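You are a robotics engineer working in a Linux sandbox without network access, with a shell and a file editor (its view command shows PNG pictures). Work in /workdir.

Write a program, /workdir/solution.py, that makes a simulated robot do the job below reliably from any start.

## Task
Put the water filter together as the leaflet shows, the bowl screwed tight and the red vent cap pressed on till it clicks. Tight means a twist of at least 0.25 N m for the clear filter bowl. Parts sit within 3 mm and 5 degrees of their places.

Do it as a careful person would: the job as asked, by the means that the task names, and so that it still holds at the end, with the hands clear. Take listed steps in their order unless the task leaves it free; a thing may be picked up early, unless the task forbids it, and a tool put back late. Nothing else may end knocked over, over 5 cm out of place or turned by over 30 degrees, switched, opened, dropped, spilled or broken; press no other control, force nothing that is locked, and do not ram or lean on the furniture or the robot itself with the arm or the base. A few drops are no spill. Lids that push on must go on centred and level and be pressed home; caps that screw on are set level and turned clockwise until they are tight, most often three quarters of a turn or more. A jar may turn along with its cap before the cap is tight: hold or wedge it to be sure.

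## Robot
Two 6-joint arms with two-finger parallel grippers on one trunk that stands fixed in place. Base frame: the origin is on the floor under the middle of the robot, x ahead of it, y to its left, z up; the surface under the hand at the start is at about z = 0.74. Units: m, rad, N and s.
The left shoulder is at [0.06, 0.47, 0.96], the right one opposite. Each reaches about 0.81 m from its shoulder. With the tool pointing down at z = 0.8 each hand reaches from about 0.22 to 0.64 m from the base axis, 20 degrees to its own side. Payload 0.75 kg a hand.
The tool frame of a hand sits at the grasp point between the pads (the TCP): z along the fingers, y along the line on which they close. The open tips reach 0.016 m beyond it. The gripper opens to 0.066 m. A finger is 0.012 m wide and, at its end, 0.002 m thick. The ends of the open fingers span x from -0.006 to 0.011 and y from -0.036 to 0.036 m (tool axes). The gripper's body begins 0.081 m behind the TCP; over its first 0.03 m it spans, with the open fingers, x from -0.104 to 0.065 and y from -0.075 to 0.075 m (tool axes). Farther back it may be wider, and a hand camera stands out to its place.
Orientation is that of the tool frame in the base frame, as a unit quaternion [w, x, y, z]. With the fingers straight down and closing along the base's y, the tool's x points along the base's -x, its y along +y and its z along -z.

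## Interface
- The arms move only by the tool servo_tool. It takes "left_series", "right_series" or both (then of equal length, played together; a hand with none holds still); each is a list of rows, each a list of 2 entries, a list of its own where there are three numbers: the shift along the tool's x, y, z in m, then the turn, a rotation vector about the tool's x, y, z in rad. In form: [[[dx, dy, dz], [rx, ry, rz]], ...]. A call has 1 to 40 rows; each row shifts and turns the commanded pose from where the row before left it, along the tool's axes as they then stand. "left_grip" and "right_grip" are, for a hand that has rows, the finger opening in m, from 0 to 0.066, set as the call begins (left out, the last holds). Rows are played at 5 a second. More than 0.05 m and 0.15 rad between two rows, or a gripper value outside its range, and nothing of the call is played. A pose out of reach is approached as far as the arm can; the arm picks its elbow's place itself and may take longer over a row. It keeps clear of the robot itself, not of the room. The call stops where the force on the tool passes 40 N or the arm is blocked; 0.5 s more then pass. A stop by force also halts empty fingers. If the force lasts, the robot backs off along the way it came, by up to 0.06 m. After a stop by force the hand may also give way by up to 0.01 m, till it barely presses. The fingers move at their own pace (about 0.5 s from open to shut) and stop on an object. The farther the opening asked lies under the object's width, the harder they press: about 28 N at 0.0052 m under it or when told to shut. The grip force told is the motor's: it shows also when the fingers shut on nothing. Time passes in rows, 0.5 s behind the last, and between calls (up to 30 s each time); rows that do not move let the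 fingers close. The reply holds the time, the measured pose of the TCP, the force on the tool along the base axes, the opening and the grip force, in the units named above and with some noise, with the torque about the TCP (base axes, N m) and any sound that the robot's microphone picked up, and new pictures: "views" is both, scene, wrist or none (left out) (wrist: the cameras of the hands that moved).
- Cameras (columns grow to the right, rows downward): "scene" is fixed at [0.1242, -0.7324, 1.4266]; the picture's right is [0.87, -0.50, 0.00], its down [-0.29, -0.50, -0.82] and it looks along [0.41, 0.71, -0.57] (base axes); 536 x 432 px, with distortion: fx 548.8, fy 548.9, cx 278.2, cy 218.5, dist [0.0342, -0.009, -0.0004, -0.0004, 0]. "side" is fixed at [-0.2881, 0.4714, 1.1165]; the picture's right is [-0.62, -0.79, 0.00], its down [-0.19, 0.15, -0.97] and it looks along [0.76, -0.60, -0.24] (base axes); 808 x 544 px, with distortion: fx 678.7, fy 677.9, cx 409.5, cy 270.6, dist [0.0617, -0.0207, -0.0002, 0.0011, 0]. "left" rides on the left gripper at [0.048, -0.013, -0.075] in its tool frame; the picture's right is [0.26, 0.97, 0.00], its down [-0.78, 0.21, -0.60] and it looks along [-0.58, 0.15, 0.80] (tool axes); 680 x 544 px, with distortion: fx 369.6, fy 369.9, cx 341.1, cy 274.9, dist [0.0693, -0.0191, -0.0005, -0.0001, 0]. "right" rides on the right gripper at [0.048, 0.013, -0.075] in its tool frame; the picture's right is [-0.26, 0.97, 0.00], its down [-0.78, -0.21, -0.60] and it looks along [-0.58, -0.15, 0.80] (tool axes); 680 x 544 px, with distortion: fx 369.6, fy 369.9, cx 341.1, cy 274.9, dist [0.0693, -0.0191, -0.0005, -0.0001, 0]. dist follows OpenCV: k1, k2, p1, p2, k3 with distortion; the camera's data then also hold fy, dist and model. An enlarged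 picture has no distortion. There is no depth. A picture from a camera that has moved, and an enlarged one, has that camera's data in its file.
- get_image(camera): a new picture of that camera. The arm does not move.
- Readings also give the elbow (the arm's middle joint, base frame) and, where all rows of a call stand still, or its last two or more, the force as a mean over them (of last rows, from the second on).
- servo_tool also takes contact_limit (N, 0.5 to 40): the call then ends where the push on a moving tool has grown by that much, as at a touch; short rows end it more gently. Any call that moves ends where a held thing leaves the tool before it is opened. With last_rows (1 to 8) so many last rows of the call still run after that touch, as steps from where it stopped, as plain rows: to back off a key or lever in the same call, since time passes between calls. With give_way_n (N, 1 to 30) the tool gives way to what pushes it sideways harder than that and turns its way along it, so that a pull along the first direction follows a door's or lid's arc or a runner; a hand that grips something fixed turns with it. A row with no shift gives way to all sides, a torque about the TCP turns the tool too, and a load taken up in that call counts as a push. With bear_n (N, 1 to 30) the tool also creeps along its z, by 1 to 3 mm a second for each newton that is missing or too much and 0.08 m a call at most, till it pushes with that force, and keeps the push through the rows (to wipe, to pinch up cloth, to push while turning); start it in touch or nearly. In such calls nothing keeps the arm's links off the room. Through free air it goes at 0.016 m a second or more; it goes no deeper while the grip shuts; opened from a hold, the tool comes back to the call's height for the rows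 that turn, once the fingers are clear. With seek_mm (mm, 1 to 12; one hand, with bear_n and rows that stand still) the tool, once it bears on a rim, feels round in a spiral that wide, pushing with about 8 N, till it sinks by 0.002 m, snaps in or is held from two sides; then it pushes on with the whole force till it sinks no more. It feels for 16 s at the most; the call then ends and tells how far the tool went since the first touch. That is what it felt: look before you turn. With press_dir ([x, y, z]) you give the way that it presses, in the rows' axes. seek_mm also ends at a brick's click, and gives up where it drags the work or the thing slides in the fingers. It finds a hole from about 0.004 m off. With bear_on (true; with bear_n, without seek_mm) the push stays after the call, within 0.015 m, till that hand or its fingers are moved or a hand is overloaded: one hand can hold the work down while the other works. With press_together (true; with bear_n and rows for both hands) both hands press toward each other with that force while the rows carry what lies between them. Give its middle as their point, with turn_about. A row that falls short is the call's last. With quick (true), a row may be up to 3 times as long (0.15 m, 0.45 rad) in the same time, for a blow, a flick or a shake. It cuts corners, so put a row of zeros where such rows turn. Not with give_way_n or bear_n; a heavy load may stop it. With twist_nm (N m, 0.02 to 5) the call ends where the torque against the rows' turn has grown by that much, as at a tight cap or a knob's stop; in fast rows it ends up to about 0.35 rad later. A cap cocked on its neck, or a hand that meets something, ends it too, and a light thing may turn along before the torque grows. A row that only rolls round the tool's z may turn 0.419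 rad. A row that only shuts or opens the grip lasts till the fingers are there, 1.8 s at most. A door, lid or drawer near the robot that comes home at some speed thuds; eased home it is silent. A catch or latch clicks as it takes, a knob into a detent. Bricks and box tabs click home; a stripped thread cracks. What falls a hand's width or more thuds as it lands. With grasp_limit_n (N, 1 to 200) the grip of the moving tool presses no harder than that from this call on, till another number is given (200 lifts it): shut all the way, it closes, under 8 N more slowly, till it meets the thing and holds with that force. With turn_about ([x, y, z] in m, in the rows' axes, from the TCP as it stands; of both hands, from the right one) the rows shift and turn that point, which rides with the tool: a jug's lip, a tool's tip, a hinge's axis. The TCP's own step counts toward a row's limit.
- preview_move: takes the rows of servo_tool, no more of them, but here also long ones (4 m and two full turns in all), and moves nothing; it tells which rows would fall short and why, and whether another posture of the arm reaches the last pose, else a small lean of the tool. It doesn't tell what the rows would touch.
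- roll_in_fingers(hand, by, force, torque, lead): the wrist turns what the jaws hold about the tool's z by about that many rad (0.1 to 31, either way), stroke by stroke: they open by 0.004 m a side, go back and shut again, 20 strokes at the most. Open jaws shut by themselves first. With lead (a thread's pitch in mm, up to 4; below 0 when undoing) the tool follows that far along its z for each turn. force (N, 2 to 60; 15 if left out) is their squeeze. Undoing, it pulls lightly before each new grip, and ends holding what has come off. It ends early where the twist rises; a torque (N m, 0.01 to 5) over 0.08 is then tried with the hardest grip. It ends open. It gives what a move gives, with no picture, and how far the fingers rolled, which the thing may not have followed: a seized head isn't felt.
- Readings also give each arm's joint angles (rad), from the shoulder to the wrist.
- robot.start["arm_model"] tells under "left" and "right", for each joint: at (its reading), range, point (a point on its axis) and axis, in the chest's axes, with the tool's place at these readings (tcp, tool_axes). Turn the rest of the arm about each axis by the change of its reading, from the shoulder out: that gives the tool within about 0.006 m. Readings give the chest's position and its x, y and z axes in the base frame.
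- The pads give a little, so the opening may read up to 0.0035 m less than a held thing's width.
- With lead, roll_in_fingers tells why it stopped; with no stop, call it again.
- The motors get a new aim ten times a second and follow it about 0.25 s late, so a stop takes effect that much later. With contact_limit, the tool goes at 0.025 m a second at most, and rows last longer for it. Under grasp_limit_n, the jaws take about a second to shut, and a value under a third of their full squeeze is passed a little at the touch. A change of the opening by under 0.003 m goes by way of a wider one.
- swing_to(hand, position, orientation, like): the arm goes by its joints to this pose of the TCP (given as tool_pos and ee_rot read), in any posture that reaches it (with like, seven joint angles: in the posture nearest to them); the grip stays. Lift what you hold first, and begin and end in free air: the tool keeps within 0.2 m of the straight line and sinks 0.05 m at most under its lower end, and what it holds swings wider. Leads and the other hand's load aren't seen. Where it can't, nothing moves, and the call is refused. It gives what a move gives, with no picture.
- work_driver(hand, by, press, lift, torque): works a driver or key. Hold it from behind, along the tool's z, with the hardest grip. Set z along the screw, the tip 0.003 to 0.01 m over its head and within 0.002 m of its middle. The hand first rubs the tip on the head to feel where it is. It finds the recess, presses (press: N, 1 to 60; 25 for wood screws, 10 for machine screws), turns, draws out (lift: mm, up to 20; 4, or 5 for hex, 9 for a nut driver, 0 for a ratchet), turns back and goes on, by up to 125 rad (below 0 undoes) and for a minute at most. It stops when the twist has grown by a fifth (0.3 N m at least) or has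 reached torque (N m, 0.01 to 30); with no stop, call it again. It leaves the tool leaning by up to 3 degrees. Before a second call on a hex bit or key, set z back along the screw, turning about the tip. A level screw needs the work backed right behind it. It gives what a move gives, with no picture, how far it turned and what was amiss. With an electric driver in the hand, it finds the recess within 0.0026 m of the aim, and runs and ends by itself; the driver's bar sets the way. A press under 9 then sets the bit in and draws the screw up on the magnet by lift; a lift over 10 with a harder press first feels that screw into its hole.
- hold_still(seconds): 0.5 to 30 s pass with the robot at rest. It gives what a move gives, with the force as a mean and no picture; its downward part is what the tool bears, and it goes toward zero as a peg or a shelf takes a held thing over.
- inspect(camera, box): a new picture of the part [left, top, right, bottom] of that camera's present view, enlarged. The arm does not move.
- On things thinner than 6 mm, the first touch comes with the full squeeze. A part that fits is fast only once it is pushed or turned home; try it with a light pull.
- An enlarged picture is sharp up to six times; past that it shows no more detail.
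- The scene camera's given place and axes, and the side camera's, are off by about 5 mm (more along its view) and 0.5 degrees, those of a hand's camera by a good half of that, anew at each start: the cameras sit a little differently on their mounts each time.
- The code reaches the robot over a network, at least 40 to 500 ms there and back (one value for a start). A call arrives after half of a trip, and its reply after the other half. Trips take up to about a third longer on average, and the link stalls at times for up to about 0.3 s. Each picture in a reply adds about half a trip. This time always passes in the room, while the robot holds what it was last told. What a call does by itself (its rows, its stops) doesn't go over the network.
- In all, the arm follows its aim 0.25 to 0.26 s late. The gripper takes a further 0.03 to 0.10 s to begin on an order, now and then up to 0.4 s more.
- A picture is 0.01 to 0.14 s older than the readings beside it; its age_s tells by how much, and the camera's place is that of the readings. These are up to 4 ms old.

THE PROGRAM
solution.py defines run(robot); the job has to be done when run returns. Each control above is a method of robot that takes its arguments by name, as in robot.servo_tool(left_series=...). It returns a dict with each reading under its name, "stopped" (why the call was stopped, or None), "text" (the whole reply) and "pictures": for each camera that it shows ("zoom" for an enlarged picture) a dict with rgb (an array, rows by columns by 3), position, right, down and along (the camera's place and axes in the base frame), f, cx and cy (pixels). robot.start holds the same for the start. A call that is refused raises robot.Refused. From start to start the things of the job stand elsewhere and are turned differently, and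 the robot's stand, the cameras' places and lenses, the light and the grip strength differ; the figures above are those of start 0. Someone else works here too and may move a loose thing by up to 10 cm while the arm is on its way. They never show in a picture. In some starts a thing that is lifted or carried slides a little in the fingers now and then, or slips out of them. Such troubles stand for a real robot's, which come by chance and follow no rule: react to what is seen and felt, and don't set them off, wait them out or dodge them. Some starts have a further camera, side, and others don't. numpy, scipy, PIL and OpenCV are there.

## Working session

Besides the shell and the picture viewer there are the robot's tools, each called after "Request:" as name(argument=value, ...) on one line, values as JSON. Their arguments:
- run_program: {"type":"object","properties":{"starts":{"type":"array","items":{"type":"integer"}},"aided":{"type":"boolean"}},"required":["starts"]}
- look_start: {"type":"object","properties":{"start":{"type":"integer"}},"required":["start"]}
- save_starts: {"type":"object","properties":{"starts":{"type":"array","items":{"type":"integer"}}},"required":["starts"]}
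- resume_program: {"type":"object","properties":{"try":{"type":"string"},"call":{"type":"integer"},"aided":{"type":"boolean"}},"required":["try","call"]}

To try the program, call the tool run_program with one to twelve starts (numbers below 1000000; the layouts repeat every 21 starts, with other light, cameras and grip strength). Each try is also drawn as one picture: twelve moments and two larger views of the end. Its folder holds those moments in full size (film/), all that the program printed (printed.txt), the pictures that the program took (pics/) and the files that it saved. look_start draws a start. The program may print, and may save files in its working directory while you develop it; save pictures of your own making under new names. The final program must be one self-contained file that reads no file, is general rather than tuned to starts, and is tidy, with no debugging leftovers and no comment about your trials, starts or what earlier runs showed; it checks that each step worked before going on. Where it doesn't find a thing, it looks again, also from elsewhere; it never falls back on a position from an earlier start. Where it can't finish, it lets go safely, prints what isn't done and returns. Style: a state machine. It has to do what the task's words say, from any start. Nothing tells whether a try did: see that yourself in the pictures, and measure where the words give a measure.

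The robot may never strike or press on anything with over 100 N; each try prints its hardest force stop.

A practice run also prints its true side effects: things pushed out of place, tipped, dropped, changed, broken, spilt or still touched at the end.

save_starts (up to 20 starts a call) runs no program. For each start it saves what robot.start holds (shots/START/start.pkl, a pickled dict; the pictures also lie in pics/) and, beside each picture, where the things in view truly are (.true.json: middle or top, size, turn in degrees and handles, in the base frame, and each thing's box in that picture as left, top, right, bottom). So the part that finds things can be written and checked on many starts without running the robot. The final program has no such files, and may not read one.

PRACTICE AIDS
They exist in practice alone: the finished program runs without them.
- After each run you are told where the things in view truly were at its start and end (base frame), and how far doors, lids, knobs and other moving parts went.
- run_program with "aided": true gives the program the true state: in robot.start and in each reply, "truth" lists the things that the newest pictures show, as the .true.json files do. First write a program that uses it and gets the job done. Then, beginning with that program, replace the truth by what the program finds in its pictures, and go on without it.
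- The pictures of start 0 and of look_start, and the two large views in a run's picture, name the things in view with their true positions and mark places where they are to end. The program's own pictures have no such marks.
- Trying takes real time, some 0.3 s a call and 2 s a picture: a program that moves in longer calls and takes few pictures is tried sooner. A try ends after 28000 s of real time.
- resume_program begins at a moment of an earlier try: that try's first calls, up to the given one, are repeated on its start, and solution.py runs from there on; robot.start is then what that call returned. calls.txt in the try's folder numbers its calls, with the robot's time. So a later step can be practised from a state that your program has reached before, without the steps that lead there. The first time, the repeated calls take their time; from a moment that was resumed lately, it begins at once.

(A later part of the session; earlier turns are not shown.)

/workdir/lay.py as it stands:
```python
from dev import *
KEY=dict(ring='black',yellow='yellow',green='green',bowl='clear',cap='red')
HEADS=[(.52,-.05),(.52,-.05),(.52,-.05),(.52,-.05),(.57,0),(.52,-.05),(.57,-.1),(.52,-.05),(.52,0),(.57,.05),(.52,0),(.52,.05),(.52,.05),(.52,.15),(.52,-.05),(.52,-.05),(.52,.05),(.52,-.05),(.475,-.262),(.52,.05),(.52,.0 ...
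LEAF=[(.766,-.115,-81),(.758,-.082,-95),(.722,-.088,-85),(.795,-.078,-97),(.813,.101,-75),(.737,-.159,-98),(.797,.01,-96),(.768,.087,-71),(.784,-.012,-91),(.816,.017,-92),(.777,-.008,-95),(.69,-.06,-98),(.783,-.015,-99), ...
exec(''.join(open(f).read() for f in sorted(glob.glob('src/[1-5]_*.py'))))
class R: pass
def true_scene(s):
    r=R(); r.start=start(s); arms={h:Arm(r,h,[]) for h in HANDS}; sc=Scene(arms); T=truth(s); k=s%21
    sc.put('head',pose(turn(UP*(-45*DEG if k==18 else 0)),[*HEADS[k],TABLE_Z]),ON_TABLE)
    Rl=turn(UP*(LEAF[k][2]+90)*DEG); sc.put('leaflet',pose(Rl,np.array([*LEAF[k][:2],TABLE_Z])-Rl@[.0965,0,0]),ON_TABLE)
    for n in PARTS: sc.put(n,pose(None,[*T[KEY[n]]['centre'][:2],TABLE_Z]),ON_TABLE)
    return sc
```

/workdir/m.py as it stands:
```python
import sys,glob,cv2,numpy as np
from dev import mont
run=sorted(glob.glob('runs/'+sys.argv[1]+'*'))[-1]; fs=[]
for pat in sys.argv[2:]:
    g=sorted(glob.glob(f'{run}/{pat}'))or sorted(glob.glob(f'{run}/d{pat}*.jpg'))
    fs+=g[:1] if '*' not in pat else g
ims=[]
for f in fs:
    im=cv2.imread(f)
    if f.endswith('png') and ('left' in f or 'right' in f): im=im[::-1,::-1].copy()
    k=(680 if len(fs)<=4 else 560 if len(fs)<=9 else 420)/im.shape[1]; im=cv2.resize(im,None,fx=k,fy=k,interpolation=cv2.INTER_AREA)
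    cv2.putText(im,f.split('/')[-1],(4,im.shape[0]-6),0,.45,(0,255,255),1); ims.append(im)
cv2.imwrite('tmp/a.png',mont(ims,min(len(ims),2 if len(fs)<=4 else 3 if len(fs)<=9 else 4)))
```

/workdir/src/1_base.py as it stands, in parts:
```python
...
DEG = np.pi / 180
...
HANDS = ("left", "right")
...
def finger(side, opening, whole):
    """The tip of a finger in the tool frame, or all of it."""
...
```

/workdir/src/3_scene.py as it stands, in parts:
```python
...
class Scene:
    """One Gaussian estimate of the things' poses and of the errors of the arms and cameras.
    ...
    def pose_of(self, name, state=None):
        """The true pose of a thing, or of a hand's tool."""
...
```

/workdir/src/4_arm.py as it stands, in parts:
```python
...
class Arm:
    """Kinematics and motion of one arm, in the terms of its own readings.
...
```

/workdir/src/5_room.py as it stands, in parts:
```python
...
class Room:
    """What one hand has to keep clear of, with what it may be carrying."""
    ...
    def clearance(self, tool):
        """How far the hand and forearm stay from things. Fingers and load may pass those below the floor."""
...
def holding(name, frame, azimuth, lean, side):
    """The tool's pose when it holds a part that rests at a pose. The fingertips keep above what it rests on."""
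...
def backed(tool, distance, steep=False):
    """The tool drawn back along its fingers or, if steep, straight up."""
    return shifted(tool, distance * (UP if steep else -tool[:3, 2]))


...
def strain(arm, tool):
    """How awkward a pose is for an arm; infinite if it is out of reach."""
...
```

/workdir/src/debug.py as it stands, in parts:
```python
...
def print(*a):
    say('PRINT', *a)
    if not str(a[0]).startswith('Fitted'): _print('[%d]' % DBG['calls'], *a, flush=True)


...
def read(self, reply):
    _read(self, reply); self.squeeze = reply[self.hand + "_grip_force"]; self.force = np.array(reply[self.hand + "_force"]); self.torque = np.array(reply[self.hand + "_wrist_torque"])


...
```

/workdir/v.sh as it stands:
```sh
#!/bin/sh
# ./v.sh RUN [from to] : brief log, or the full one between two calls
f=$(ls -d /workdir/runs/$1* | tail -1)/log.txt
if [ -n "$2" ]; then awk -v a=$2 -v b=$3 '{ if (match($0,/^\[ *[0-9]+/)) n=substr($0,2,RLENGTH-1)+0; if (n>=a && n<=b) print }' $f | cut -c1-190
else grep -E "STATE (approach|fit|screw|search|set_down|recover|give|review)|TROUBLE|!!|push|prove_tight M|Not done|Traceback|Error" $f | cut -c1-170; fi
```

Request:
run_program(starts=[4000,4001,4002,4003,4004,4005,4006,4007,4008,4009,4010,4011], aided=true)

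```text
start 4000: the program ran to its end; ended at 785 s after 306 calls; force stops 0; side effects: none; picture: runs/053_start4000/film.png
truly, at the start (base frame, m): black seal ring middle [0.593, -0.135, 0.744], turned -144.0 degrees; yellow softener cartridge middle [0.553, 0.186, 0.764], turned 119.0 degrees; green carbon cartridge middle [0.421, 0.171, 0.756], turned -65.0 degrees; clear filter bowl middle [0.449, 0.039, 0.799], turned -170.0 degrees; red vent cap middle [0.485, 0.162, 0.748], turned 124.0 degrees
truly, at the end (base frame, m): black seal ring middle [0.521, 0.001, 0.774], turned -113.0 degrees; yellow softener cartridge middle [0.52, 0.0, 0.817], turned 120.0 degrees; green carbon cartridge middle [0.52, 0.0, 0.857], turned -62.0 degrees; clear filter bowl middle [0.52, 0.0, 0.838], turned -151.0 degrees; red vent cap middle [0.52, 0.0, 0.896], turned 101.0 degrees
[9] Setback: the black seal ring is not where it was.
[149] Setback: the clear filter bowl has slid in the fingers.
[306] The filter is put together.

start 4001: the program ran to its end; ended at 683 s after 263 calls; force stops 0; side effects: none; picture: runs/053_start4001/film.png
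truly, at the start (base frame, m): black seal ring middle [0.432, 0.184, 0.744], turned -42.0 degrees; yellow softener cartridge middle [0.324, -0.122, 0.764], turned -82.0 degrees; green carbon cartridge middle [0.467, -0.082, 0.756], turned 147.0 degrees; clear filter bowl middle [0.377, -0.019, 0.799], turned -121.0 degrees; red vent cap middle [0.523, 0.257, 0.748], turned 164.0 degrees
truly, at the end (base frame, m): black seal ring middle [0.52, 0.051, 0.774], turned -68.0 degrees; yellow softener cartridge middle [0.52, 0.05, 0.817], turned -95.0 degrees; green carbon cartridge middle [0.52, 0.051, 0.857], turned 129.0 degrees; clear filter bowl middle [0.52, 0.05, 0.838], turned -101.0 degrees; red vent cap middle [0.52, 0.05, 0.896], turned 169.0 degrees
[9] Setback: the black seal ring is not where it was.
[263] The filter is put together.

start 4002: the program ran to its end; ended at 557 s after 248 calls; force stops 0; side effects: none; picture: runs/053_start4002/film.png
truly, at the start (base frame, m): black seal ring middle [0.33, 0.097, 0.744], turned 31.0 degrees; yellow softener cartridge middle [0.38, -0.209, 0.764], turned 37.0 degrees; green carbon cartridge middle [0.582, 0.198, 0.756], turned -140.0 degrees; clear filter bowl middle [0.517, -0.172, 0.799], turned 58.0 degrees; red vent cap middle [0.418, -0.014, 0.748], turned 61.0 degrees
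truly, at the end (base frame, m): black seal ring middle [0.52, 0.051, 0.774], turned 22.0 degrees; yellow softener cartridge middle [0.519, 0.05, 0.817], turned 46.0 degrees; green carbon cartridge middle [0.52, 0.049, 0.857], turned -155.0 degrees; clear filter bowl middle [0.52, 0.05, 0.838], turned 89.0 degrees; red vent cap middle [0.52, 0.05, 0.896], turned 72.0 degrees
[248] The filter is put together.

start 4003: the program ran to its end; ended at 716 s after 296 calls; force stops 0; side effects: none; picture: runs/053_start4003/film.png
truly, at the start (base frame, m): black seal ring middle [0.422, 0.238, 0.744], turned 117.0 degrees; yellow softener cartridge middle [0.451, 0.022, 0.764], turned 160.0 degrees; green carbon cartridge middle [0.551, 0.324, 0.756], turned -21.0 degrees; clear filter bowl middle [0.582, -0.17, 0.799], turned -67.0 degrees; red vent cap middle [0.614, 0.096, 0.748], turned -173.0 degrees
truly, at the end (base frame, m): black seal ring middle [0.519, 0.15, 0.774], turned 136.0 degrees; yellow softener cartridge middle [0.521, 0.15, 0.817], turned 174.0 degrees; green carbon cartridge middle [0.52, 0.149, 0.857], turned -61.0 degrees; clear filter bowl middle [0.52, 0.15, 0.838], turned -31.0 degrees; red vent cap middle [0.55, 0.075, 0.748], turned -170.0 degrees; leaflet middle [0.758, 0.107, 0.873], turned -88.0 degrees
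[47] Setback: the red vent cap is not where it was.
[248] Setback: no hand can get at the red vent cap.
[252] Setback: no hand can get at the red vent cap.
[256] Setback: no hand can get at the red vent cap.
[260] Setback: no hand can get at the red vent cap.
[264] Setback: no hand can get at the red vent cap.
[268] Setback: no hand can get at the red vent cap.
[272] Setback: no hand can get at the red vent cap.
[276] Setback: no hand can get at the red vent cap.
[280] Setback: no hand can get at the red vent cap.
[284] Setback: no hand can get at the red vent cap.
[288] Setback: no hand can get at the red vent cap.
[292] Setback: no hand can get at the red vent cap.
[296] Setback: no hand can get at the red vent cap.
[296] Not done: red vent cap.

start 4004: the program ran to its end; ended at 647 s after 249 calls; force stops 0; side effects: none; picture: runs/053_start4004/film.png
truly, at the start (base frame, m): black seal ring middle [0.358, -0.038, 0.744], turned 62.0 degrees; yellow softener cartridge middle [0.469, 0.088, 0.764], turned 117.0 degrees; green carbon cartridge middle [0.681, 0.184, 0.756], turned 126.0 degrees; clear filter bowl middle [0.402, -0.265, 0.799], turned 39.0 degrees; red vent cap middle [0.47, 0.287, 0.748], turned -17.0 degrees
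truly, at the end (base frame, m): black seal ring middle [0.52, -0.05, 0.774], turned 96.0 degrees; yellow softener cartridge middle [0.521, -0.05, 0.817], turned 106.0 degrees; green carbon cartridge middle [0.52, -0.05, 0.857], turned 87.0 degrees; clear filter bowl middle [0.52, -0.05, 0.838], turned 21.0 degrees; red vent cap middle [0.52, -0.05, 0.896], turned -40.0 degrees; leaflet middle [0.671, -0.114, 0.873], turned -97.0 degrees
[249] The filter is put together.

start 4005: the program ran to its end; ended at 1068 s after 421 calls; force stops 1, the hardest at 56 N; side effects: none; picture: runs/053_start4005/film.png
truly, at the start (base frame, m): black seal ring middle [0.573, -0.16, 0.744], turned -58.0 degrees; yellow softener cartridge middle [0.409, -0.289, 0.764], turned 6.0 degrees; green carbon cartridge middle [0.441, 0.009, 0.756], turned -85.0 degrees; clear filter bowl middle [0.472, -0.191, 0.799], turned 100.0 degrees; red vent cap middle [0.493, 0.228, 0.748], turned -134.0 degrees
truly, at the end (base frame, m): black seal ring middle [0.52, -0.051, 0.774], turned -135.0 degrees; yellow softener cartridge middle [0.521, -0.05, 0.817], turned 148.0 degrees; green carbon cartridge middle [0.521, -0.05, 0.857], turned -51.0 degrees; clear filter bowl middle [0.52, -0.05, 0.838], turned 108.0 degrees; red vent cap middle [0.52, -0.05, 0.896], turned -153.0 degrees
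[26] Setback: the right hand was stopped on its way.
[30] Setback: the right hand was stopped on its way (stopped in row 2 (right hand): the force on the tool passed its limit at 56 N (the readings are from after the stop); the commanded pose is now the measured one).
[111] Setback: the right hand was stopped on its way (stopped in row 15 (right hand): the held thing left the tool; the commanded pose is now the measured one).
[143] Setback: the fingers did not close on the yellow softener cartridge.
[243] Setback: the green carbon cartridge has slid in the fingers.
[421] The filter is put together.

start 4006: the program ran to its end; ended at 798 s after 328 calls; force stops 0; side effects: none; picture: runs/053_start4006/film.png
truly, at the start (base frame, m): black seal ring middle [0.461, 0.327, 0.744], turned -18.0 degrees; yellow softener cartridge middle [0.427, -0.107, 0.764], turned 137.0 degrees; green carbon cartridge middle [0.468, 0.158, 0.756], turned 179.0 degrees; clear filter bowl middle [0.432, 0.074, 0.799], turned -21.0 degrees; red vent cap middle [0.496, 0.227, 0.748], turned -68.0 degrees
truly, at the end (base frame, m): black seal ring middle [0.52, 0.05, 0.774], turned -107.0 degrees; yellow softener cartridge middle [0.52, 0.05, 0.817], turned 171.0 degrees; green carbon cartridge middle [0.52, 0.05, 0.857], turned -134.0 degrees; clear filter bowl middle [0.52, 0.05, 0.838], turned 3.0 degrees; red vent cap middle [0.52, 0.05, 0.896], turned -93.0 degrees
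[17] Setback: the left hand was stopped on its way (stopped in row 7 (left hand): the held thing left the tool; the commanded pose is now the measured one).
[109] Setback: the left hand was stopped on its way (stopped in row 9 (left hand): the held thing left the tool; the commanded pose is now the measured one).
[171] Setback: the clear filter bowl has slid in the fingers.
[328] The filter is put together.

start 4007: the program ran to its end; ended at 645 s after 255 calls; force stops 0; side effects: none; picture: runs/053_start4007/film.png
truly, at the start (base frame, m): black seal ring middle [0.488, -0.241, 0.744], turned 62.0 degrees; yellow softener cartridge middle [0.488, -0.122, 0.764], turned -47.0 degrees; green carbon cartridge middle [0.535, 0.265, 0.756], turned -67.0 degrees; clear filter bowl middle [0.592, -0.366, 0.799], turned 95.0 degrees; red vent cap middle [0.476, 0.079, 0.748], turned 71.0 degrees
truly, at the end (base frame, m): black seal ring middle [0.52, -0.051, 0.774], turned 65.0 degrees; yellow softener cartridge middle [0.521, -0.05, 0.817], turned -31.0 degrees; green carbon cartridge middle [0.52, -0.051, 0.857], turned -103.0 degrees; clear filter bowl middle [0.52, -0.05, 0.838], turned 140.0 degrees; red vent cap middle [0.52, -0.05, 0.896], turned 68.0 degrees
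[9] Setback: the black seal ring is not where it was.
[255] The filter is put together.

start 4008: the program ran to its end; ended at 613 s after 250 calls; force stops 0; side effects: none; picture: runs/053_start4008/film.png
truly, at the start (base frame, m): black seal ring middle [0.41, 0.043, 0.744], turned 43.0 degrees; yellow softener cartridge middle [0.323, -0.183, 0.764], turned -107.0 degrees; green carbon cartridge middle [0.514, -0.129, 0.756], turned 73.0 degrees; clear filter bowl middle [0.393, -0.371, 0.799], turned -53.0 degrees; red vent cap middle [0.481, -0.33, 0.748], turned 115.0 degrees; leaflet middle [0.679, -0.423, 0.873], turned -149.0 degrees
truly, at the end (base frame, m): black seal ring middle [0.474, -0.262, 0.774], turned 22.0 degrees; yellow softener cartridge middle [0.475, -0.262, 0.817], turned -158.0 degrees; green carbon cartridge middle [0.474, -0.261, 0.857], turned 43.0 degrees; clear filter bowl middle [0.474, -0.262, 0.838], turned -98.0 degrees; red vent cap middle [0.474, -0.262, 0.896], turned 131.0 degrees
[209] Setback: the red vent cap is not where it was.
[250] The filter is put together.

start 4009: the program ran to its end; ended at 590 s after 256 calls; force stops 0; side effects: none; picture: runs/053_start4009/film.png
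truly, at the start (base frame, m): black seal ring middle [0.313, 0.008, 0.744], turned 14.0 degrees; yellow softener cartridge middle [0.355, -0.157, 0.764], turned -163.0 degrees; green carbon cartridge middle [0.596, 0.152, 0.756], turned -69.0 degrees; clear filter bowl middle [0.518, -0.168, 0.799], turned 165.0 degrees; red vent cap middle [0.618, 0.291, 0.748], turned 16.0 degrees
truly, at the end (base frame, m): black seal ring middle [0.519, 0.05, 0.774], turned -3.0 degrees; yellow softener cartridge middle [0.52, 0.05, 0.817], turned -161.0 degrees; green carbon cartridge middle [0.521, 0.05, 0.857], turned -87.0 degrees; clear filter bowl middle [0.52, 0.05, 0.838], turned 150.0 degrees; red vent cap middle [0.52, 0.05, 0.896], turned -8.0 degrees
[79] Setback: the green carbon cartridge is not where it was.
[256] The filter is put together.

start 4010: the program ran to its end; ended at 542 s after 238 calls; force stops 0; side effects: none; picture: runs/053_start4010/film.png
truly, at the start (base frame, m): black seal ring middle [0.363, 0.28, 0.744], turned -164.0 degrees; yellow softener cartridge middle [0.51, -0.134, 0.764], turned -72.0 degrees; green carbon cartridge middle [0.351, 0.115, 0.756], turned 62.0 degrees; clear filter bowl middle [0.318, -0.17, 0.799], turned 70.0 degrees; red vent cap middle [0.545, 0.287, 0.748], turned 36.0 degrees; leaflet middle [0.687, 0.138, 0.873], turned -89.0 degrees
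truly, at the end (base frame, m): black seal ring middle [0.52, 0.051, 0.774], turned 167.0 degrees; yellow softener cartridge middle [0.52, 0.05, 0.817], turned -83.0 degrees; green carbon cartridge middle [0.52, 0.05, 0.857], turned 40.0 degrees; clear filter bowl middle [0.52, 0.05, 0.838], turned 94.0 degrees; red vent cap middle [0.52, 0.05, 0.896], turned -6.0 degrees; leaflet middle [0.687, 0.138, 0.873], turned -89.0 degrees
[238] The filter is put together.

start 4011: the program ran to its end; ended at 37 s after 10 calls; force stops 0; side effects: none; picture: runs/053_start4011/film.png
truly, at the start (base frame, m): black seal ring middle [0.51, 0.029, 0.744], turned -79.0 degrees; yellow softener cartridge middle [0.313, -0.025, 0.764], turned 174.0 degrees; green carbon cartridge middle [0.345, 0.261, 0.756], turned -19.0 degrees; clear filter bowl middle [0.502, -0.361, 0.799], turned -62.0 degrees; red vent cap middle [0.317, 0.095, 0.748], turned -83.0 degrees
truly, at the end (base frame, m): black seal ring middle [0.51, 0.029, 0.744], turned -79.0 degrees; yellow softener cartridge middle [0.313, -0.025, 0.764], turned 174.0 degrees; green carbon cartridge middle [0.345, 0.261, 0.756], turned -19.0 degrees; clear filter bowl middle [0.502, -0.361, 0.799], turned -62.0 degrees; red vent cap middle [0.317, 0.095, 0.748], turned -83.0 degrees
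[10] The seal ring lies round a pipe that is fixed at both ends, and cannot be taken off it.
[10] Not done: black seal ring, yellow softener cartridge, green carbon cartridge, clear filter bowl, red vent cap.
```

```bash
cd /workdir; ./v.sh 053_start4003 | head -30; ./v.sh 053_start4003 44 54 | grep -v "obs head\|obs yellow\|obs green\|obs bowl"; ./v.sh 053_start4005 6 40 | grep -v "obs head\|obs yellow\|obs green\|obs bowl\|obs cap"
```

```text
[  6   9.3] STATE approach ring left cost 0.8 lean 45 side 1 az -33 -12 spot False
[ 21  67.1] STATE fit_ring ring left 
[ 45 102.7] STATE approach cap left cost 4.0 lean 35 side 1 az -4 -51 spot (array([ 0.38, -0.06,  0.74]), 0)
[ 47 118.7] TROUBLE in approach the red vent cap is not where it was
[ 47 118.7] STATE recover cap left 
[ 54 129.6] STATE approach yellow left cost 0.0 lean 30 side 1 az -49 -35 spot False
[ 67 163.5] STATE fit_cartridge yellow left 
[ 85 193.6] STATE approach green left cost 0.4 lean 30 side 1 az 5 -35 spot False
[ 98 224.2] STATE fit_cartridge green left 
[117 253.7] STATE approach bowl right cost 1.1 lean 20 side 1 az 29 48 spot (array([ 0.44, -0.04,  0.74]), 0)
[126 283.6] STATE set_down bowl right 
[138 300.1] STATE approach bowl left cost 1.1 lean 35 side 1 az -53 -27 spot False
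[153 337.8] STATE fit_bowl bowl left 
[171 373.1] STATE screw bowl left 
[248 578.0] TROUBLE in choose no hand can get at the red vent cap
[248 578.0] STATE recover None None 
[252 589.0] TROUBLE in choose no hand can get at the red vent cap
[252 589.0] STATE recover None None 
[256 600.5] TROUBLE in choose no hand can get at the red vent cap
[256 600.5] STATE recover None None 
[260 612.0] TROUBLE in choose no hand can get at the red vent cap
[260 612.0] STATE recover None None 
[264 623.4] TROUBLE in choose no hand can get at the red vent cap
[264 623.4] STATE recover None None 
[268 635.2] TROUBLE in choose no hand can get at the red vent cap
[268 635.2] STATE recover None None 
[272 646.1] TROUBLE in choose no hand can get at the red vent cap
[272 646.1] STATE recover None None 
[276 657.0] TROUBLE in choose no hand can get at the red vent cap
[276 657.0] STATE recover None None 
[ 45 102.7]      obs cap scene ok sup 1.00 n 30 sur 0.4 d(mm) [ 0.1  0.3 -0.2] rot 0.0
[ 45 102.7]      obs cap right ok sup 1.00 n 30 sur 0.6 d(mm) [-0.  -0.2 -0.3] rot 0.0
[ 45 102.7]      obs cap left ok sup 1.00 n 30 sur 0.7 d(mm) [-0.1  0.3 -0.1] rot 0.0
[ 45 102.7]      obs cap side NO sup 0.00 n 0 sur 0.0 d(mm) [0. 0. 0.] rot 0.0
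[ 45 102.7]   >> yellow est [448.6  19.4 764. ] tilt 0.0 foot-head [ -68.6 -128.1   -0. ] | true(45) [451.  22. 764.] tilt 0 yaw 160.0
[ 45 102.7]   >> green est [548.  321.6 756. ] tilt 0.0 foot-head [ 30.8 174.   -0. ] | true(45) [551. 324. 756.] tilt 0 yaw -21.0
[ 45 102.7]   >> bowl est [ 579.4 -172.6  799.3] tilt 0.0 foot-head [  62.2 -320.1   -0. ] | true(45) [ 582. -170.  799.] tilt 0 yaw -67.0
[ 45 102.7]   >> cap est [611.   93.4 748.5] tilt 0.0 foot-head [ 93.8 -54.1  -0.1] | true(45) [614.  96. 748.] tilt 0 yaw -173.0
[ 45 102.7] missing [] cpu 1.2
[ 45 102.7] STATE choose None None 
[ 45 102.7] cpu 8.7
[ 45 102.7] STATE approach cap left cost 4.0 lean 35 side 1 az -4 -51 spot (array([ 0.38, -0.06,  0.74]), 0)
[ 46 117.9]    mv left to [608.  94. 807.] err [0.9 1.  2. ] deg [-0.2 -0.   0. ] b [0. 0. 0.] F [ 8 -6 -1] M [0.2  0.24 0.18] op 39.6/0
[ 46 117.9]    travel left q [-0.71  1.    0.92  0.52  0.76 -0.86] op 39.6 cpu 0.5
[ 47 118.7]      obs cap left NO sup 0.00 n 0 sur 0.0 d(mm) [0. 0. 0.] rot 0.0
[ 47 118.7]      obs cap left NO sup 0.00 n 0 sur 0.0 d(mm) [0. 0. 0.] rot 0.0
[ 47 118.7] TROUBLE in approach the red vent cap is not where it was
[ 47 118.7] PRINT Setback: the red vent cap is not where it was.
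[ 47 118.7] STATE recover cap left 
[ 49 122.4]    mv left to [609.  95. 840.] err [-0.5 -0.2  0.5] deg [-0.2  0.2  0.2] b [0. 0. 0.] F [-6  4 -2] M [-0.19 -0.2  -0.14] op 39.6/0
[ 50 127.9]    mv left to [ 330.  330. 1000.] err [ 1.9 -0.3 -0.8] deg [ 0.1 -0.2 -0.1] b [0. 0. 0.] F [ 6 -4  3] M [ 0.2   0.26 -0.05] op 65.5/0
[ 50 127.9]    travel left q [-0.4  -0.36  2.18 -0.12  0.98  0.48] op 65.5 cpu 0.8
[ 50 127.9] STATE survey cap left 
[ 54 129.6]      obs cap right ok sup 1.00 n 30 sur 0.0 d(mm) [-0.1 -0.2 -0. ] rot 0.0
[ 54 129.6]      obs cap right ok sup 1.00 n 30 sur 0.0 d(mm) [ 0. -0. -0.] rot 0.0
[ 54 129.6]      obs cap left ok sup 1.00 n 17 sur 0.9 d(mm) [ 0.5  1.  -0.1] rot 0.0
[ 54 129.6]   >> yellow est [448.5  19.4 764. ] tilt 0.0 foot-head [ -68.5 -128.2   -0. ] | true(54) [451.  22. 764.] tilt 0 yaw 160.0
[ 54 129.6]   >> green est [547.9 321.6 756. ] tilt 0.0 foot-head [ 30.8 174.   -0. ] | true(54) [551. 324. 756.] tilt 0 yaw -21.0
[ 54 129.6]   >> bowl est [ 579.4 -172.7  799.3] tilt 0.0 foot-head [  62.3 -320.3   -0. ] | true(54) [ 582. -170.  799.] tilt 0 yaw -67.0
[ 54 129.6]   >> cap est [546.7  72.3 748.5] tilt 0.0 foot-head [ 29.6 -75.3  -0. ] | true(54) [550.  75. 748.] tilt 0 yaw -170.0
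[ 54 129.6] missing [] cpu 2.5
[ 54 129.6] STATE choose None None 
[ 54 129.6] cpu 7.9
[ 54 129.6] STATE approach yellow left cost 0.0 lean 30 side 1 az -49 -35 spot False
[  6   9.5]      obs ring side ok sup 1.00 n 56 sur 0.3 d(mm) [ 0.4  0.5 -0.7] rot 0.1
[  6   9.5]      obs ring scene ok sup 0.55 n 32 sur 0.4 d(mm) [ 0.6  0.7 -0.5] rot 0.0
[  6   9.5]      obs ring right ok sup 0.72 n 43 sur 2.0 d(mm) [-1.  -3.8  1.2] rot 0.4
[  6   9.5]      obs ring side ok sup 1.00 n 56 sur 0.4 d(mm) [-0.   0.6 -0.1] rot 0.0
[  6   9.5]      obs ring right NO sup 0.49 n 29 sur 1.3 d(mm) [ 1.   2.2 -0.8] rot 0.1
[  6   9.5]   >> ring est [ 572.6 -160.   744. ] tilt 0.0 foot-head [  52.3 -111.2    0. ] | true(6) [ 573. -160.  744.] tilt 0 yaw -58.0
[  6   9.5]   >> yellow est [ 408.2 -288.5  764. ] tilt 0.0 foot-head [-112.  -239.7    0. ] | true(6) [ 409. -289.  764.] tilt 0 yaw 6.0
[  6   9.5]   >> green est [441.9  11.6 756. ] tilt 0.0 foot-head [-78.4  60.4  -0. ] | true(6) [441.   9. 756.] tilt 0 yaw -85.0
[  6   9.5]   >> bowl est [ 471.2 -191.3  799.3] tilt 0.0 foot-head [ -49.  -142.5    0. ] | true(6) [ 472. -191.  799.] tilt 0 yaw 100.0
[  6   9.5]   >> cap est [494.8 231.8 748.5] tilt 0.0 foot-head [-25.5 280.5   0. ] | true(6) [493. 228. 748.] tilt 0 yaw -134.0
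[  6   9.5] missing [] cpu 21.5
[  6   9.5] STATE choose None None 
[  6   9.5] cpu 6.5
[  6   9.5] STATE approach ring right cost 1.8 lean 45 side 1 az 83 -2 spot False
[  7  41.7]    mv left to [ 330.  330. 1000.] err [0.3 0.  0.8] deg [-0.  -0.4 -0.2] b [0. 0. 0.] F [ 2 -2  1] M [ 0.08  0.11 -0.05] op 66.0/0
[  7  41.7]    travel left q [-0.32 -0.34  2.16 -0.24  1.08  0.91] op 66.0 cpu 0.0
[  8  46.5]    mv right to [ 595. -212.  803.] err [-0.5  0.7 -1.1] deg [-0.3 -0.2  0.2] b [0. 0. 0.] F [-4  0 -1] M [-0.21 -0.27 -0.2 ] op 17.7/0
[  8  46.5]    travel right q [ 0.24  0.91  1.18  0.87  0.97 -1.72] op 17.7 cpu 0.4
[  9  47.4]      obs ring right ok sup 0.91 n 170 sur 2.5 d(mm) [ 0.7 -0.1 -1.6] rot 0.3
[ 10  50.4]    mv right to [ 597. -192.  782.] err [ 0.6 -0.3 -0. ] deg [-0.2 -0.2  0.1] b [0. 0. 0.] F [ 0  0 -2] M [ 0.08 -0.18 -0.22] op 17.7/0
[ 11  51.2]      obs ring right ok sup 0.73 n 151 sur 1.7 d(mm) [ 0.  -0.3 -0.3] rot 0.2
[ 12  54.1]    mv right to [ 600. -171.  761.] err [ 0.2  0.4 -0.1] deg [-0.2 -0.1  0.1] b [-0.3  0.1  0. ] F [-3  0 -1] M [-0.18 -0.32 -0.2 ] op 17.7/0
[ 12  54.1]   >> ring est [ 573.2 -162.   743.9] tilt 0.0 foot-head [  53.7 -112.9   -0.1] | true(12) [ 573. -160.  744.] tilt 0 yaw -58.0
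[ 12  54.1] STATE lift ring right 
[ 14  57.1]    mv right to [ 600. -171.  791.] err [ 0.8 -0.3 -0.7] deg [-0.4 -0.2  0.2] b [-0.3 -0.1  0. ] F [10  3 -4] M [-0.06  0.18  0.22] op 2.4/33
[ 15  57.9]      obs ring right ok sup 0.73 n 157 sur 0.5 d(mm) [0.3 0.9 0.1] rot 0.9
[ 15  57.9]   >> ring est [ 574.3 -162.2  773.3] tilt 0.9 foot-head [  54.8 -113.2   29.3] | true(15) [ 574. -159.  774.] tilt 1 yaw -61.0
[ 15  57.9] STATE carry ring right 
[ 16  66.1]    mv right to [442. -73. 912.] err [-1.2  1.  -0.5] deg [-0.   0.3  0.2] b [0. 0. 0.] F [ 4  7 -1] M [-0.19  0.08 -0.31] op 1.7/33
[ 16  66.1]    travel right q [ 1.05  0.54  1.49  2.2  -0.92 -1.54] op 1.7 cpu 2.0
[ 17  66.9]      obs ring right NO sup 0.46 n 112 sur 7.3 d(mm) [-0.2 -1.6 -1.4] rot 2.7
[ 18  66.9]    recognise ring True cpu 8.7
[ 18  66.9]      obs ring right ok sup 0.98 n 236 sur 0.2 d(mm) [-0.   0.6 -0.3] rot 0.0
[ 18  66.9]      obs ring left* ok sup 1.00 n 200 sur 0.2 d(mm) [-1.1 -0.3  0.5] rot 0.0
[ 18  66.9]   >> ring est [450.5 -41.3 891.4] tilt 1.6 foot-head [-70.1  10.1 147.3] | true(18) [450. -40. 892.] tilt 2 yaw -148.0
[ 19  79.3]    mv right to [513. -79. 912.] err [-0.3 -0.  -0.9] deg [ 0.1  0.3 -0.1] b [0. 0. 0.] F [2 4 0] M [-0.15  0.15 -0.31] op 1.7/33
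[ 20  80.1]      obs ring right ok sup 0.97 n 233 sur 0.6 d(mm) [ 0.   0.5 -0.4] rot 0.2
[ 21  80.1]      obs ring left* ok sup 1.00 n 163 sur 0.8 d(mm) [-2.3 -0.5  0.7] rot 0.1
[ 21  80.1]   >> ring est [520.4 -51.4 891.7] tilt 0.3 foot-head [  0.    0.1 147.7] | true(21) [520. -49. 892.] tilt 0 yaw -149.0
[ 21  80.1] STATE fit_ring ring right 
[ 22  84.3]    mv right to [513. -79. 827.] err [-0.6  0.2  1.2] deg [ 0.1  0.1 -0.2] b [0.2 0.  0.4] F [-1 -3 -1] M [ 0.19 -0.04  0.33] op 1.7/33
[ 23  85.1]      obs ring right NO sup 0.18 n 42 sur 3.7 d(mm) [ 0.1 -0.7 -0.7] rot 1.3
[ 24  85.1]    recognise ring True cpu 7.5
[ 24  85.1]      obs ring right ok sup 0.90 n 206 sur 0.1 d(mm) [-0.   0.2 -0.1] rot 0.0
[ 24  85.1]      obs ring left* ok sup 0.93 n 165 sur 0.1 d(mm) [-0.5 -0.2  0.3] rot 0.0
[ 24  85.1]   >> ring est [518.9 -50.8 806. ] tilt 3.8 foot-head [-1.3  0.3 61.9] | true(24) [519. -49. 807.] tilt 4 yaw -148.0
[ 25  96.7]    mv right to [514. -80. 823.] err [-0.1 -1.2 -0.6] deg [ 0.   0.2 -0.3] b [ 0.4 -0.1 -0.4] F [-4 -5 -1] M [ 0.17 -0.02  0.33] op 1.7/33
[ 26  98.4]    !! servo_tool ['stopped in row 6 (right hand): the held thing left the tool; the commanded pose is now the measured one']
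[ 26  98.4]    mv right to [513. -80. 823.] err [-0.4  0.6  5.4] deg [ 0.   0.2 -0.2] b [0.2 0.6 0.1] F [ 1  1 -1] M [0.22 0.08 0.27] op 0.0/26
[ 26  98.4] TROUBLE in fit_ring the right hand was stopped on its way
[ 26  98.4] PRINT Setback: the right hand was stopped on its way.
[ 26  98.4] STATE recover ring right 
[ 28 102.0]    mv right to [513. -79. 860.] err [ 2.5  1.5 12.3] deg [ 0.9 -0.9 -0.2] b [0.2 0.6 0.1] F [ 2  2 -2] M [-0.16 -0.11 -0.1 ] op 18.0/0
[ 30 105.3]    !! servo_tool ['stopped in row 2 (right hand): the force on the tool passed its limit at 56 N (the readings are from after the']
[ 30 105.3]    mv right to [ 330. -330. 1000.] err [ 184.2  236.7 -127.9] deg [ 14.7 -23.  -59.8] b [0. 0. 0.] F [-2 -2  1] M [-0.2  -0.02 -0.26] op 50.7/0
[ 30 105.3] TROUBLE in recover the right hand was stopped on its way (stopped in row 2 (right hand): the force on the tool passed its limit at 56 N (the readings are from after the stop); th
[ 30 105.3] PRINT Setback: the right hand was stopped on its way (stopped in row 2 (right hand): the force on the tool passed its limit at 56 N (the readings are from after the stop); the co
[ 30 105.3] STATE recover ring right 
[ 32 108.7]    mv right to [515. -92. 903.] err [ 1.3  2.  10.8] deg [ 1.  -0.8  0.2] b [0. 0. 0.] F [ 0  0 -2] M [-0.04  0.01  0.05] op 50.7/0
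[ 34 114.5]    mv right to [ 330. -330. 1000.] err [-0.7 -0.3  0.1] deg [-0.  -0.2 -0.1] b [0. 0. 0.] F [ 2  0 -1] M [0.06 0.12 0.01] op 65.6/0
[ 34 114.5]    travel right q [ 0.38 -0.33  2.16  0.18  1.04 -0.67] op 65.6 cpu 0.4
[ 34 114.5] STATE survey ring right 
[ 38 116.4]      obs ring right ok sup 0.93 n 14 sur 0.0 d(mm) [0.1 0.  0. ] rot 0.0
[ 38 116.4]    recognise ring True cpu 3.6
[ 38 116.4]      obs ring scene ok sup 0.61 n 25 sur 0.3 d(mm) [ 0.1 -0.3  0.2] rot 0.2
[ 38 116.4]      obs ring right ok sup 0.77 n 44 sur 0.3 d(mm) [ 0.1  0.1 -0.1] rot 0.3
[ 38 116.4]      obs ring left ok sup 0.80 n 24 sur 0.6 d(mm) [ 0.1 -0.3  0.2] rot 0.6
[ 38 116.4]      obs ring side ok sup 0.58 n 31 sur 0.4 d(mm) [-0.1  0.1 -0. ] rot 0.4
[ 38 116.4]      obs ring scene ok sup 0.61 n 25 sur 0.3 d(mm) [ 0.1 -0.3  0.2] rot 0.2
[ 38 116.4]      obs ring right ok sup 0.79 n 46 sur 0.3 d(mm) [ 0.1  0.1 -0.2] rot 0.3
[ 38 116.4]      obs ring left ok sup 0.80 n 24 sur 0.6 d(mm) [ 0.1 -0.3  0.1] rot 0.5
[ 38 116.4]      obs ring side ok sup 0.59 n 32 sur 0.7 d(mm) [-0.5  0.2  0.3] rot 0.3
[ 38 116.4]   >> ring est [519.5 -54.2 789.2] tilt 27.0 foot-head [-0.6 -2.3 45.6] | true(38) [518. -53. 790.] tilt 27 yaw -174.0
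[ 38 116.4]   >> yellow est [ 408.8 -289.4  764. ] tilt 0.0 foot-head [-111.9 -239.1   -0.1] | true(38) [ 409. -289.  764.] tilt 0 yaw 6.0
[ 38 116.4]   >> green est [442.    9.1 756. ] tilt 0.0 foot-head [-78.7  59.4  -0.1] | true(38) [441.   9. 756.] tilt 0 yaw -85.0
[ 38 116.4]   >> bowl est [ 471.9 -192.1  799.3] tilt 0.0 foot-head [ -48.8 -141.9   -0.1] | true(38) [ 472. -191.  799.] tilt 0 yaw 100.0
[ 38 116.4]   >> cap est [494.5 228.3 748.5] tilt 0.0 foot-head [-26.2 278.5  -0.1] | true(38) [493. 228. 748.] tilt 0 yaw -134.0
[ 38 116.4] missing [] cpu 8.2
[ 38 116.4] STATE choose None None 
[ 38 116.4] cpu 0.0
[ 38 116.4] STATE examine_fallen None None 
```

View /workdir/runs/053_start4003/film.png

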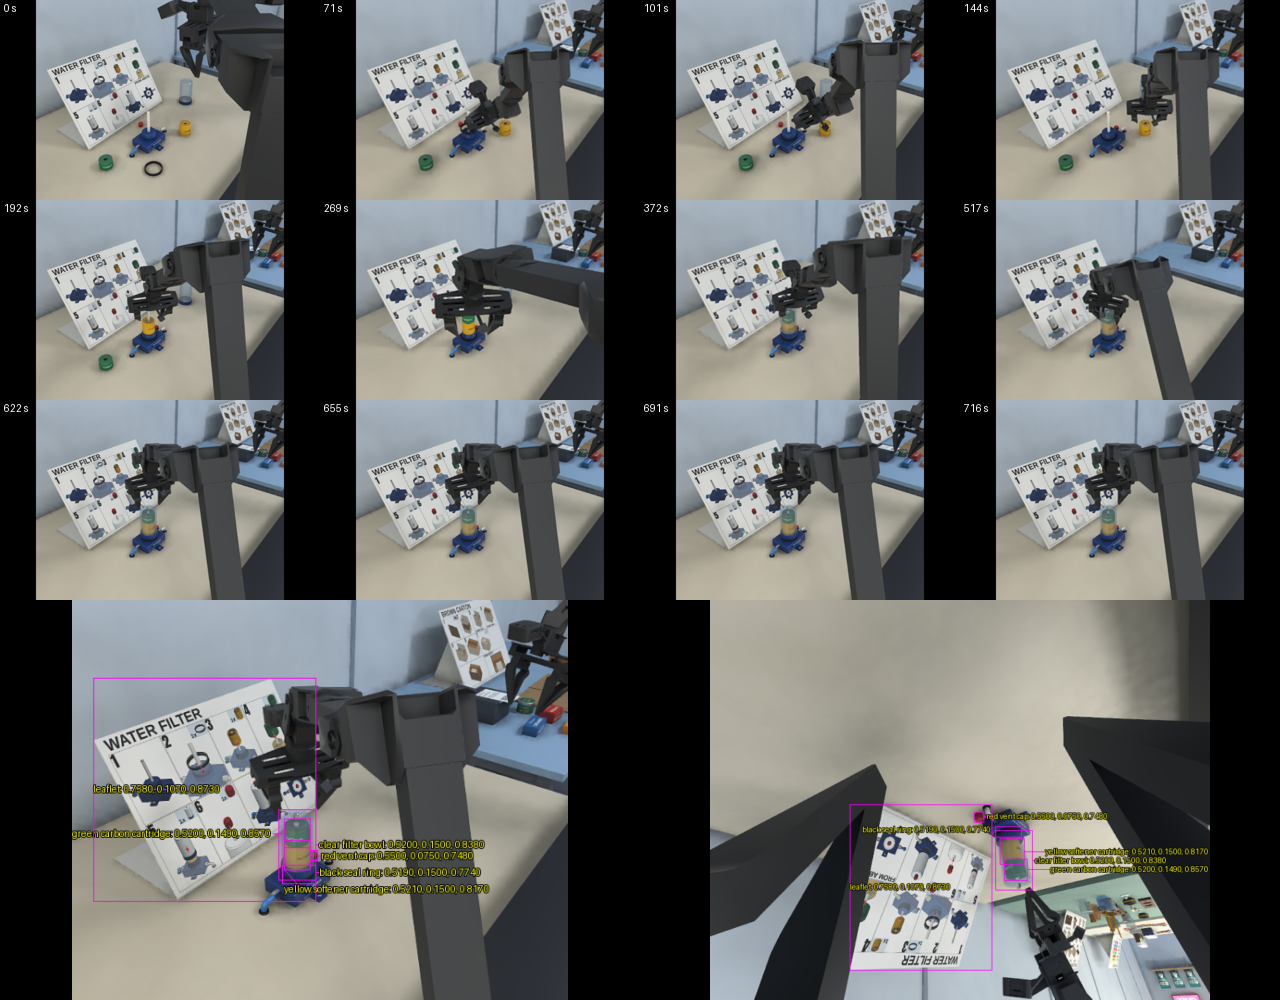

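```bash
cd /workdir
cat t25.py; cat > t28.py <<'E'
from dev import *
import sys,time,os,re
exec(''.join(open(f).read() for f in sorted(glob.glob('src/[1-7]_*.py'))))
def load(path):
    d=pickle.load(open(path,'rb')); arms={}
    for h in HANDS: a=arms[h]=Arm.__new__(Arm); vars(a).update(d['arms'][h])
    sc=Scene(arms); vars(sc).update(d['scene']); return sc,d
if __name__=='__main__':
  for k in ('054','248'):
    sc,d=load('runs/053_start4003/keep_%s_choose.pkl'%k); name='cap'; frame=sc.pose_of(name)
    print(k,'lengths',sc.arms['left'].lengths)
    for op in (0.04,0.026):
        res=[]
        for hand in HANDS:
            room=Room(sc,hand,op,[name],other_arm=False)
            for lean in range(-30,81,5):
                for az in range(-180,180,5):
                    tool=holding(name,frame,az*DEG,lean*DEG,1)
                    s=strain(room.arm,tool)
                    if s<np.inf:
                        c=[room.clearance(tool),min(room.clearance(backed(tool,x)) for x in (.015,.035,.06)),min(room.clearance(backed(tool,x,True)) for x in (.015,.03,.045))]
                        res.append((round(min(c[0],c[2])*1e3,1),hand,lean,az,round(s,1),np.round(np.array(c)*1e3,1)))
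        res.sort(key=lambda r:-r[0]); print(op,len(res)); [print('  ',r) for r in res[:8]]
E
OMP_NUM_THREADS=1 python3 t28.py; python3 m.py 053_start4005 'd023*ring*' 'd024*left*' 'd038*left_ring*' 'd038*side_ring*'; ls runs/053_start4005/film | head -20
```

```text
from lay import *
import sys,time
rng=np.random.default_rng(int(sys.argv[1])); name=sys.argv[2]; res=[]
for k in range(int(sys.argv[3])):
    s=rng.integers(21); sc=true_scene(s)
    for n in PARTS[:PARTS.index(name)]: sc.put(n,pose(None,SEATS[n]*UP),ON_HEAD,'head')
    H=sc.pose_of('head')
    while True:
        d=np.array([rng.uniform(-.12,.10),rng.uniform(-.14,.14),0]); p=apply(H,d); tip=rng.choice([0,90,90,180]); az=rng.uniform(-np.pi,np.pi)
        f=resting(name,p,az,tip*DEG); pts=apply(f,skin(name))
        oth=np.vstack([apply(sc.pose_of(o),skin(o)) for o in sc.anchors if o!=name])
        if stands_free(sc,name,p) and (abs(d[0])>.04 or abs(d[1])>.052) and np.linalg.norm(pts[::3,None]-oth,axis=2).min()>.005: break
    sc.put(name,f,ON_TABLE); later=list(PARTS[PARTS.index(name)+1:])
    P=plan_with_room(plan_righting if tip else plan_carry,sc,name,later)
    res.append(P is not NO_PLAN)
    if P is NO_PLAN: print(s,name,np.round(d[:2]/MM),tip,round(az/DEG),flush=True)
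print(name,np.mean(res))
054 lengths (0.305857352371984, 0.30000268332133295, 0.19972135589365497)
0.04 367
   (-1.9, 'left', 15, -50, np.float64(0.9), array([-1.9,  0.9,  4.5]))
   (-2.3, 'left', 15, -45, np.float64(0.8), array([-2.3,  0.1,  3.7]))
   (-2.7, 'left', -15, 125, np.float64(0.3), array([-2.7, -0.1,  0.1]))
   (-2.7, 'left', -15, 130, np.float64(0.2), array([-2.7, -1.2,  2.7]))
   (-2.7, 'left', 15, -55, np.float64(1.0), array([-2.7, -0.1,  2.8]))
   (-3.3, 'left', -15, 100, np.float64(1.8), array([-3.3, -2.8, -2.8]))
   (-3.3, 'left', 15, -60, np.float64(1.2), array([-3.3,  0.6,  1. ]))
   (-3.3, 'left', 15, -40, np.float64(0.8), array([-3.3, -1.7,  1.9]))
0.026 367
   (0.8, 'left', 25, 15, np.float64(1.5), array([0.8, 4.1, 0.8]))
   (0.1, 'left', 15, -60, np.float64(1.2), array([0.1, 4.1, 4.1]))
   (-0.3, 'left', 30, 15, np.float64(0.6), array([-0.3,  3.7,  5.3]))
   (-0.4, 'left', 30, 10, np.float64(0.2), array([-0.4,  4.7,  1.1]))
   (-0.6, 'left', -20, -170, np.float64(1.3), array([-0.6, -0.5, -0.6]))
   (-0.6, 'left', 20, 10, np.float64(2.0), array([-0.6, -0.6, -0.6]))
   (-0.6, 'left', 25, 10, np.float64(0.7), array([-0.6,  0.2, -0.6]))
   (-0.7, 'left', 15, -55, np.float64(1.0), array([-0.7,  3.3,  6.2]))
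248 lengths (0.305857352371984, 0.30000268332133295, 0.19972135589365497)
0.04 373
   (-3.8, 'left', -30, -160, np.float64(1.1), array([-3.8,  1.7, -3.2]))
   (-4.0, 'left', 35, 20, np.float64(0.8), array([-4. ,  1.5, -2.3]))
   (-4.2, 'left', 40, 20, np.float64(0.5), array([-4.2,  1.4,  1.4]))
   (-4.3, 'left', 45, 20, np.float64(0.3), array([-4.3,  0. ,  1.6]))
   (-4.8, 'left', 40, 15, np.float64(0.2), array([-4.8, -0.5, -1.3]))
   (-4.8, 'left', 45, 15, np.float64(0.2), array([-4.8, -0.7,  1. ]))
   (-5.5, 'left', 40, 10, np.float64(0.2), array([-5.5, -0.5, -5.5]))
   (-6.2, 'left', 45, 10, np.float64(0.2), array([-6.2, -2.5, -1.5]))
0.026 373
   (-2.4, 'left', 45, 10, np.float64(0.2), array([-2.4, -1.6, -1.5]))
   (-3.0, 'left', 40, 15, np.float64(0.2), array([-3. , -0.4, -1.3]))
   (-3.4, 'left', 35, 20, np.float64(0.8), array([-3.4,  0.6, -2.3]))
   (-3.4, 'left', 50, 10, np.float64(0.2), array([-3.4, -1.6,  2.3]))
   (-3.6, 'left', 45, 15, np.float64(0.2), array([-3.6, -2.4,  3. ]))
   (-3.7, 'left', 55, 10, np.float64(0.4), array([-3.7, -2.5,  3.1]))
   (-4.1, 'left', 60, 10, np.float64(0.4), array([-4.1, -3.4,  1.6]))
   (-4.4, 'left', 50, 15, np.float64(0.2), array([-4.4, -3. ,  4.2]))
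00_0s.png
01_79s.png
02_109s.png
03_178s.png
04_246s.png
05_328s.png
06_432s.png
07_550s.png
08_663s.png
09_853s.png
10_997s.png
11_1068s.png
```

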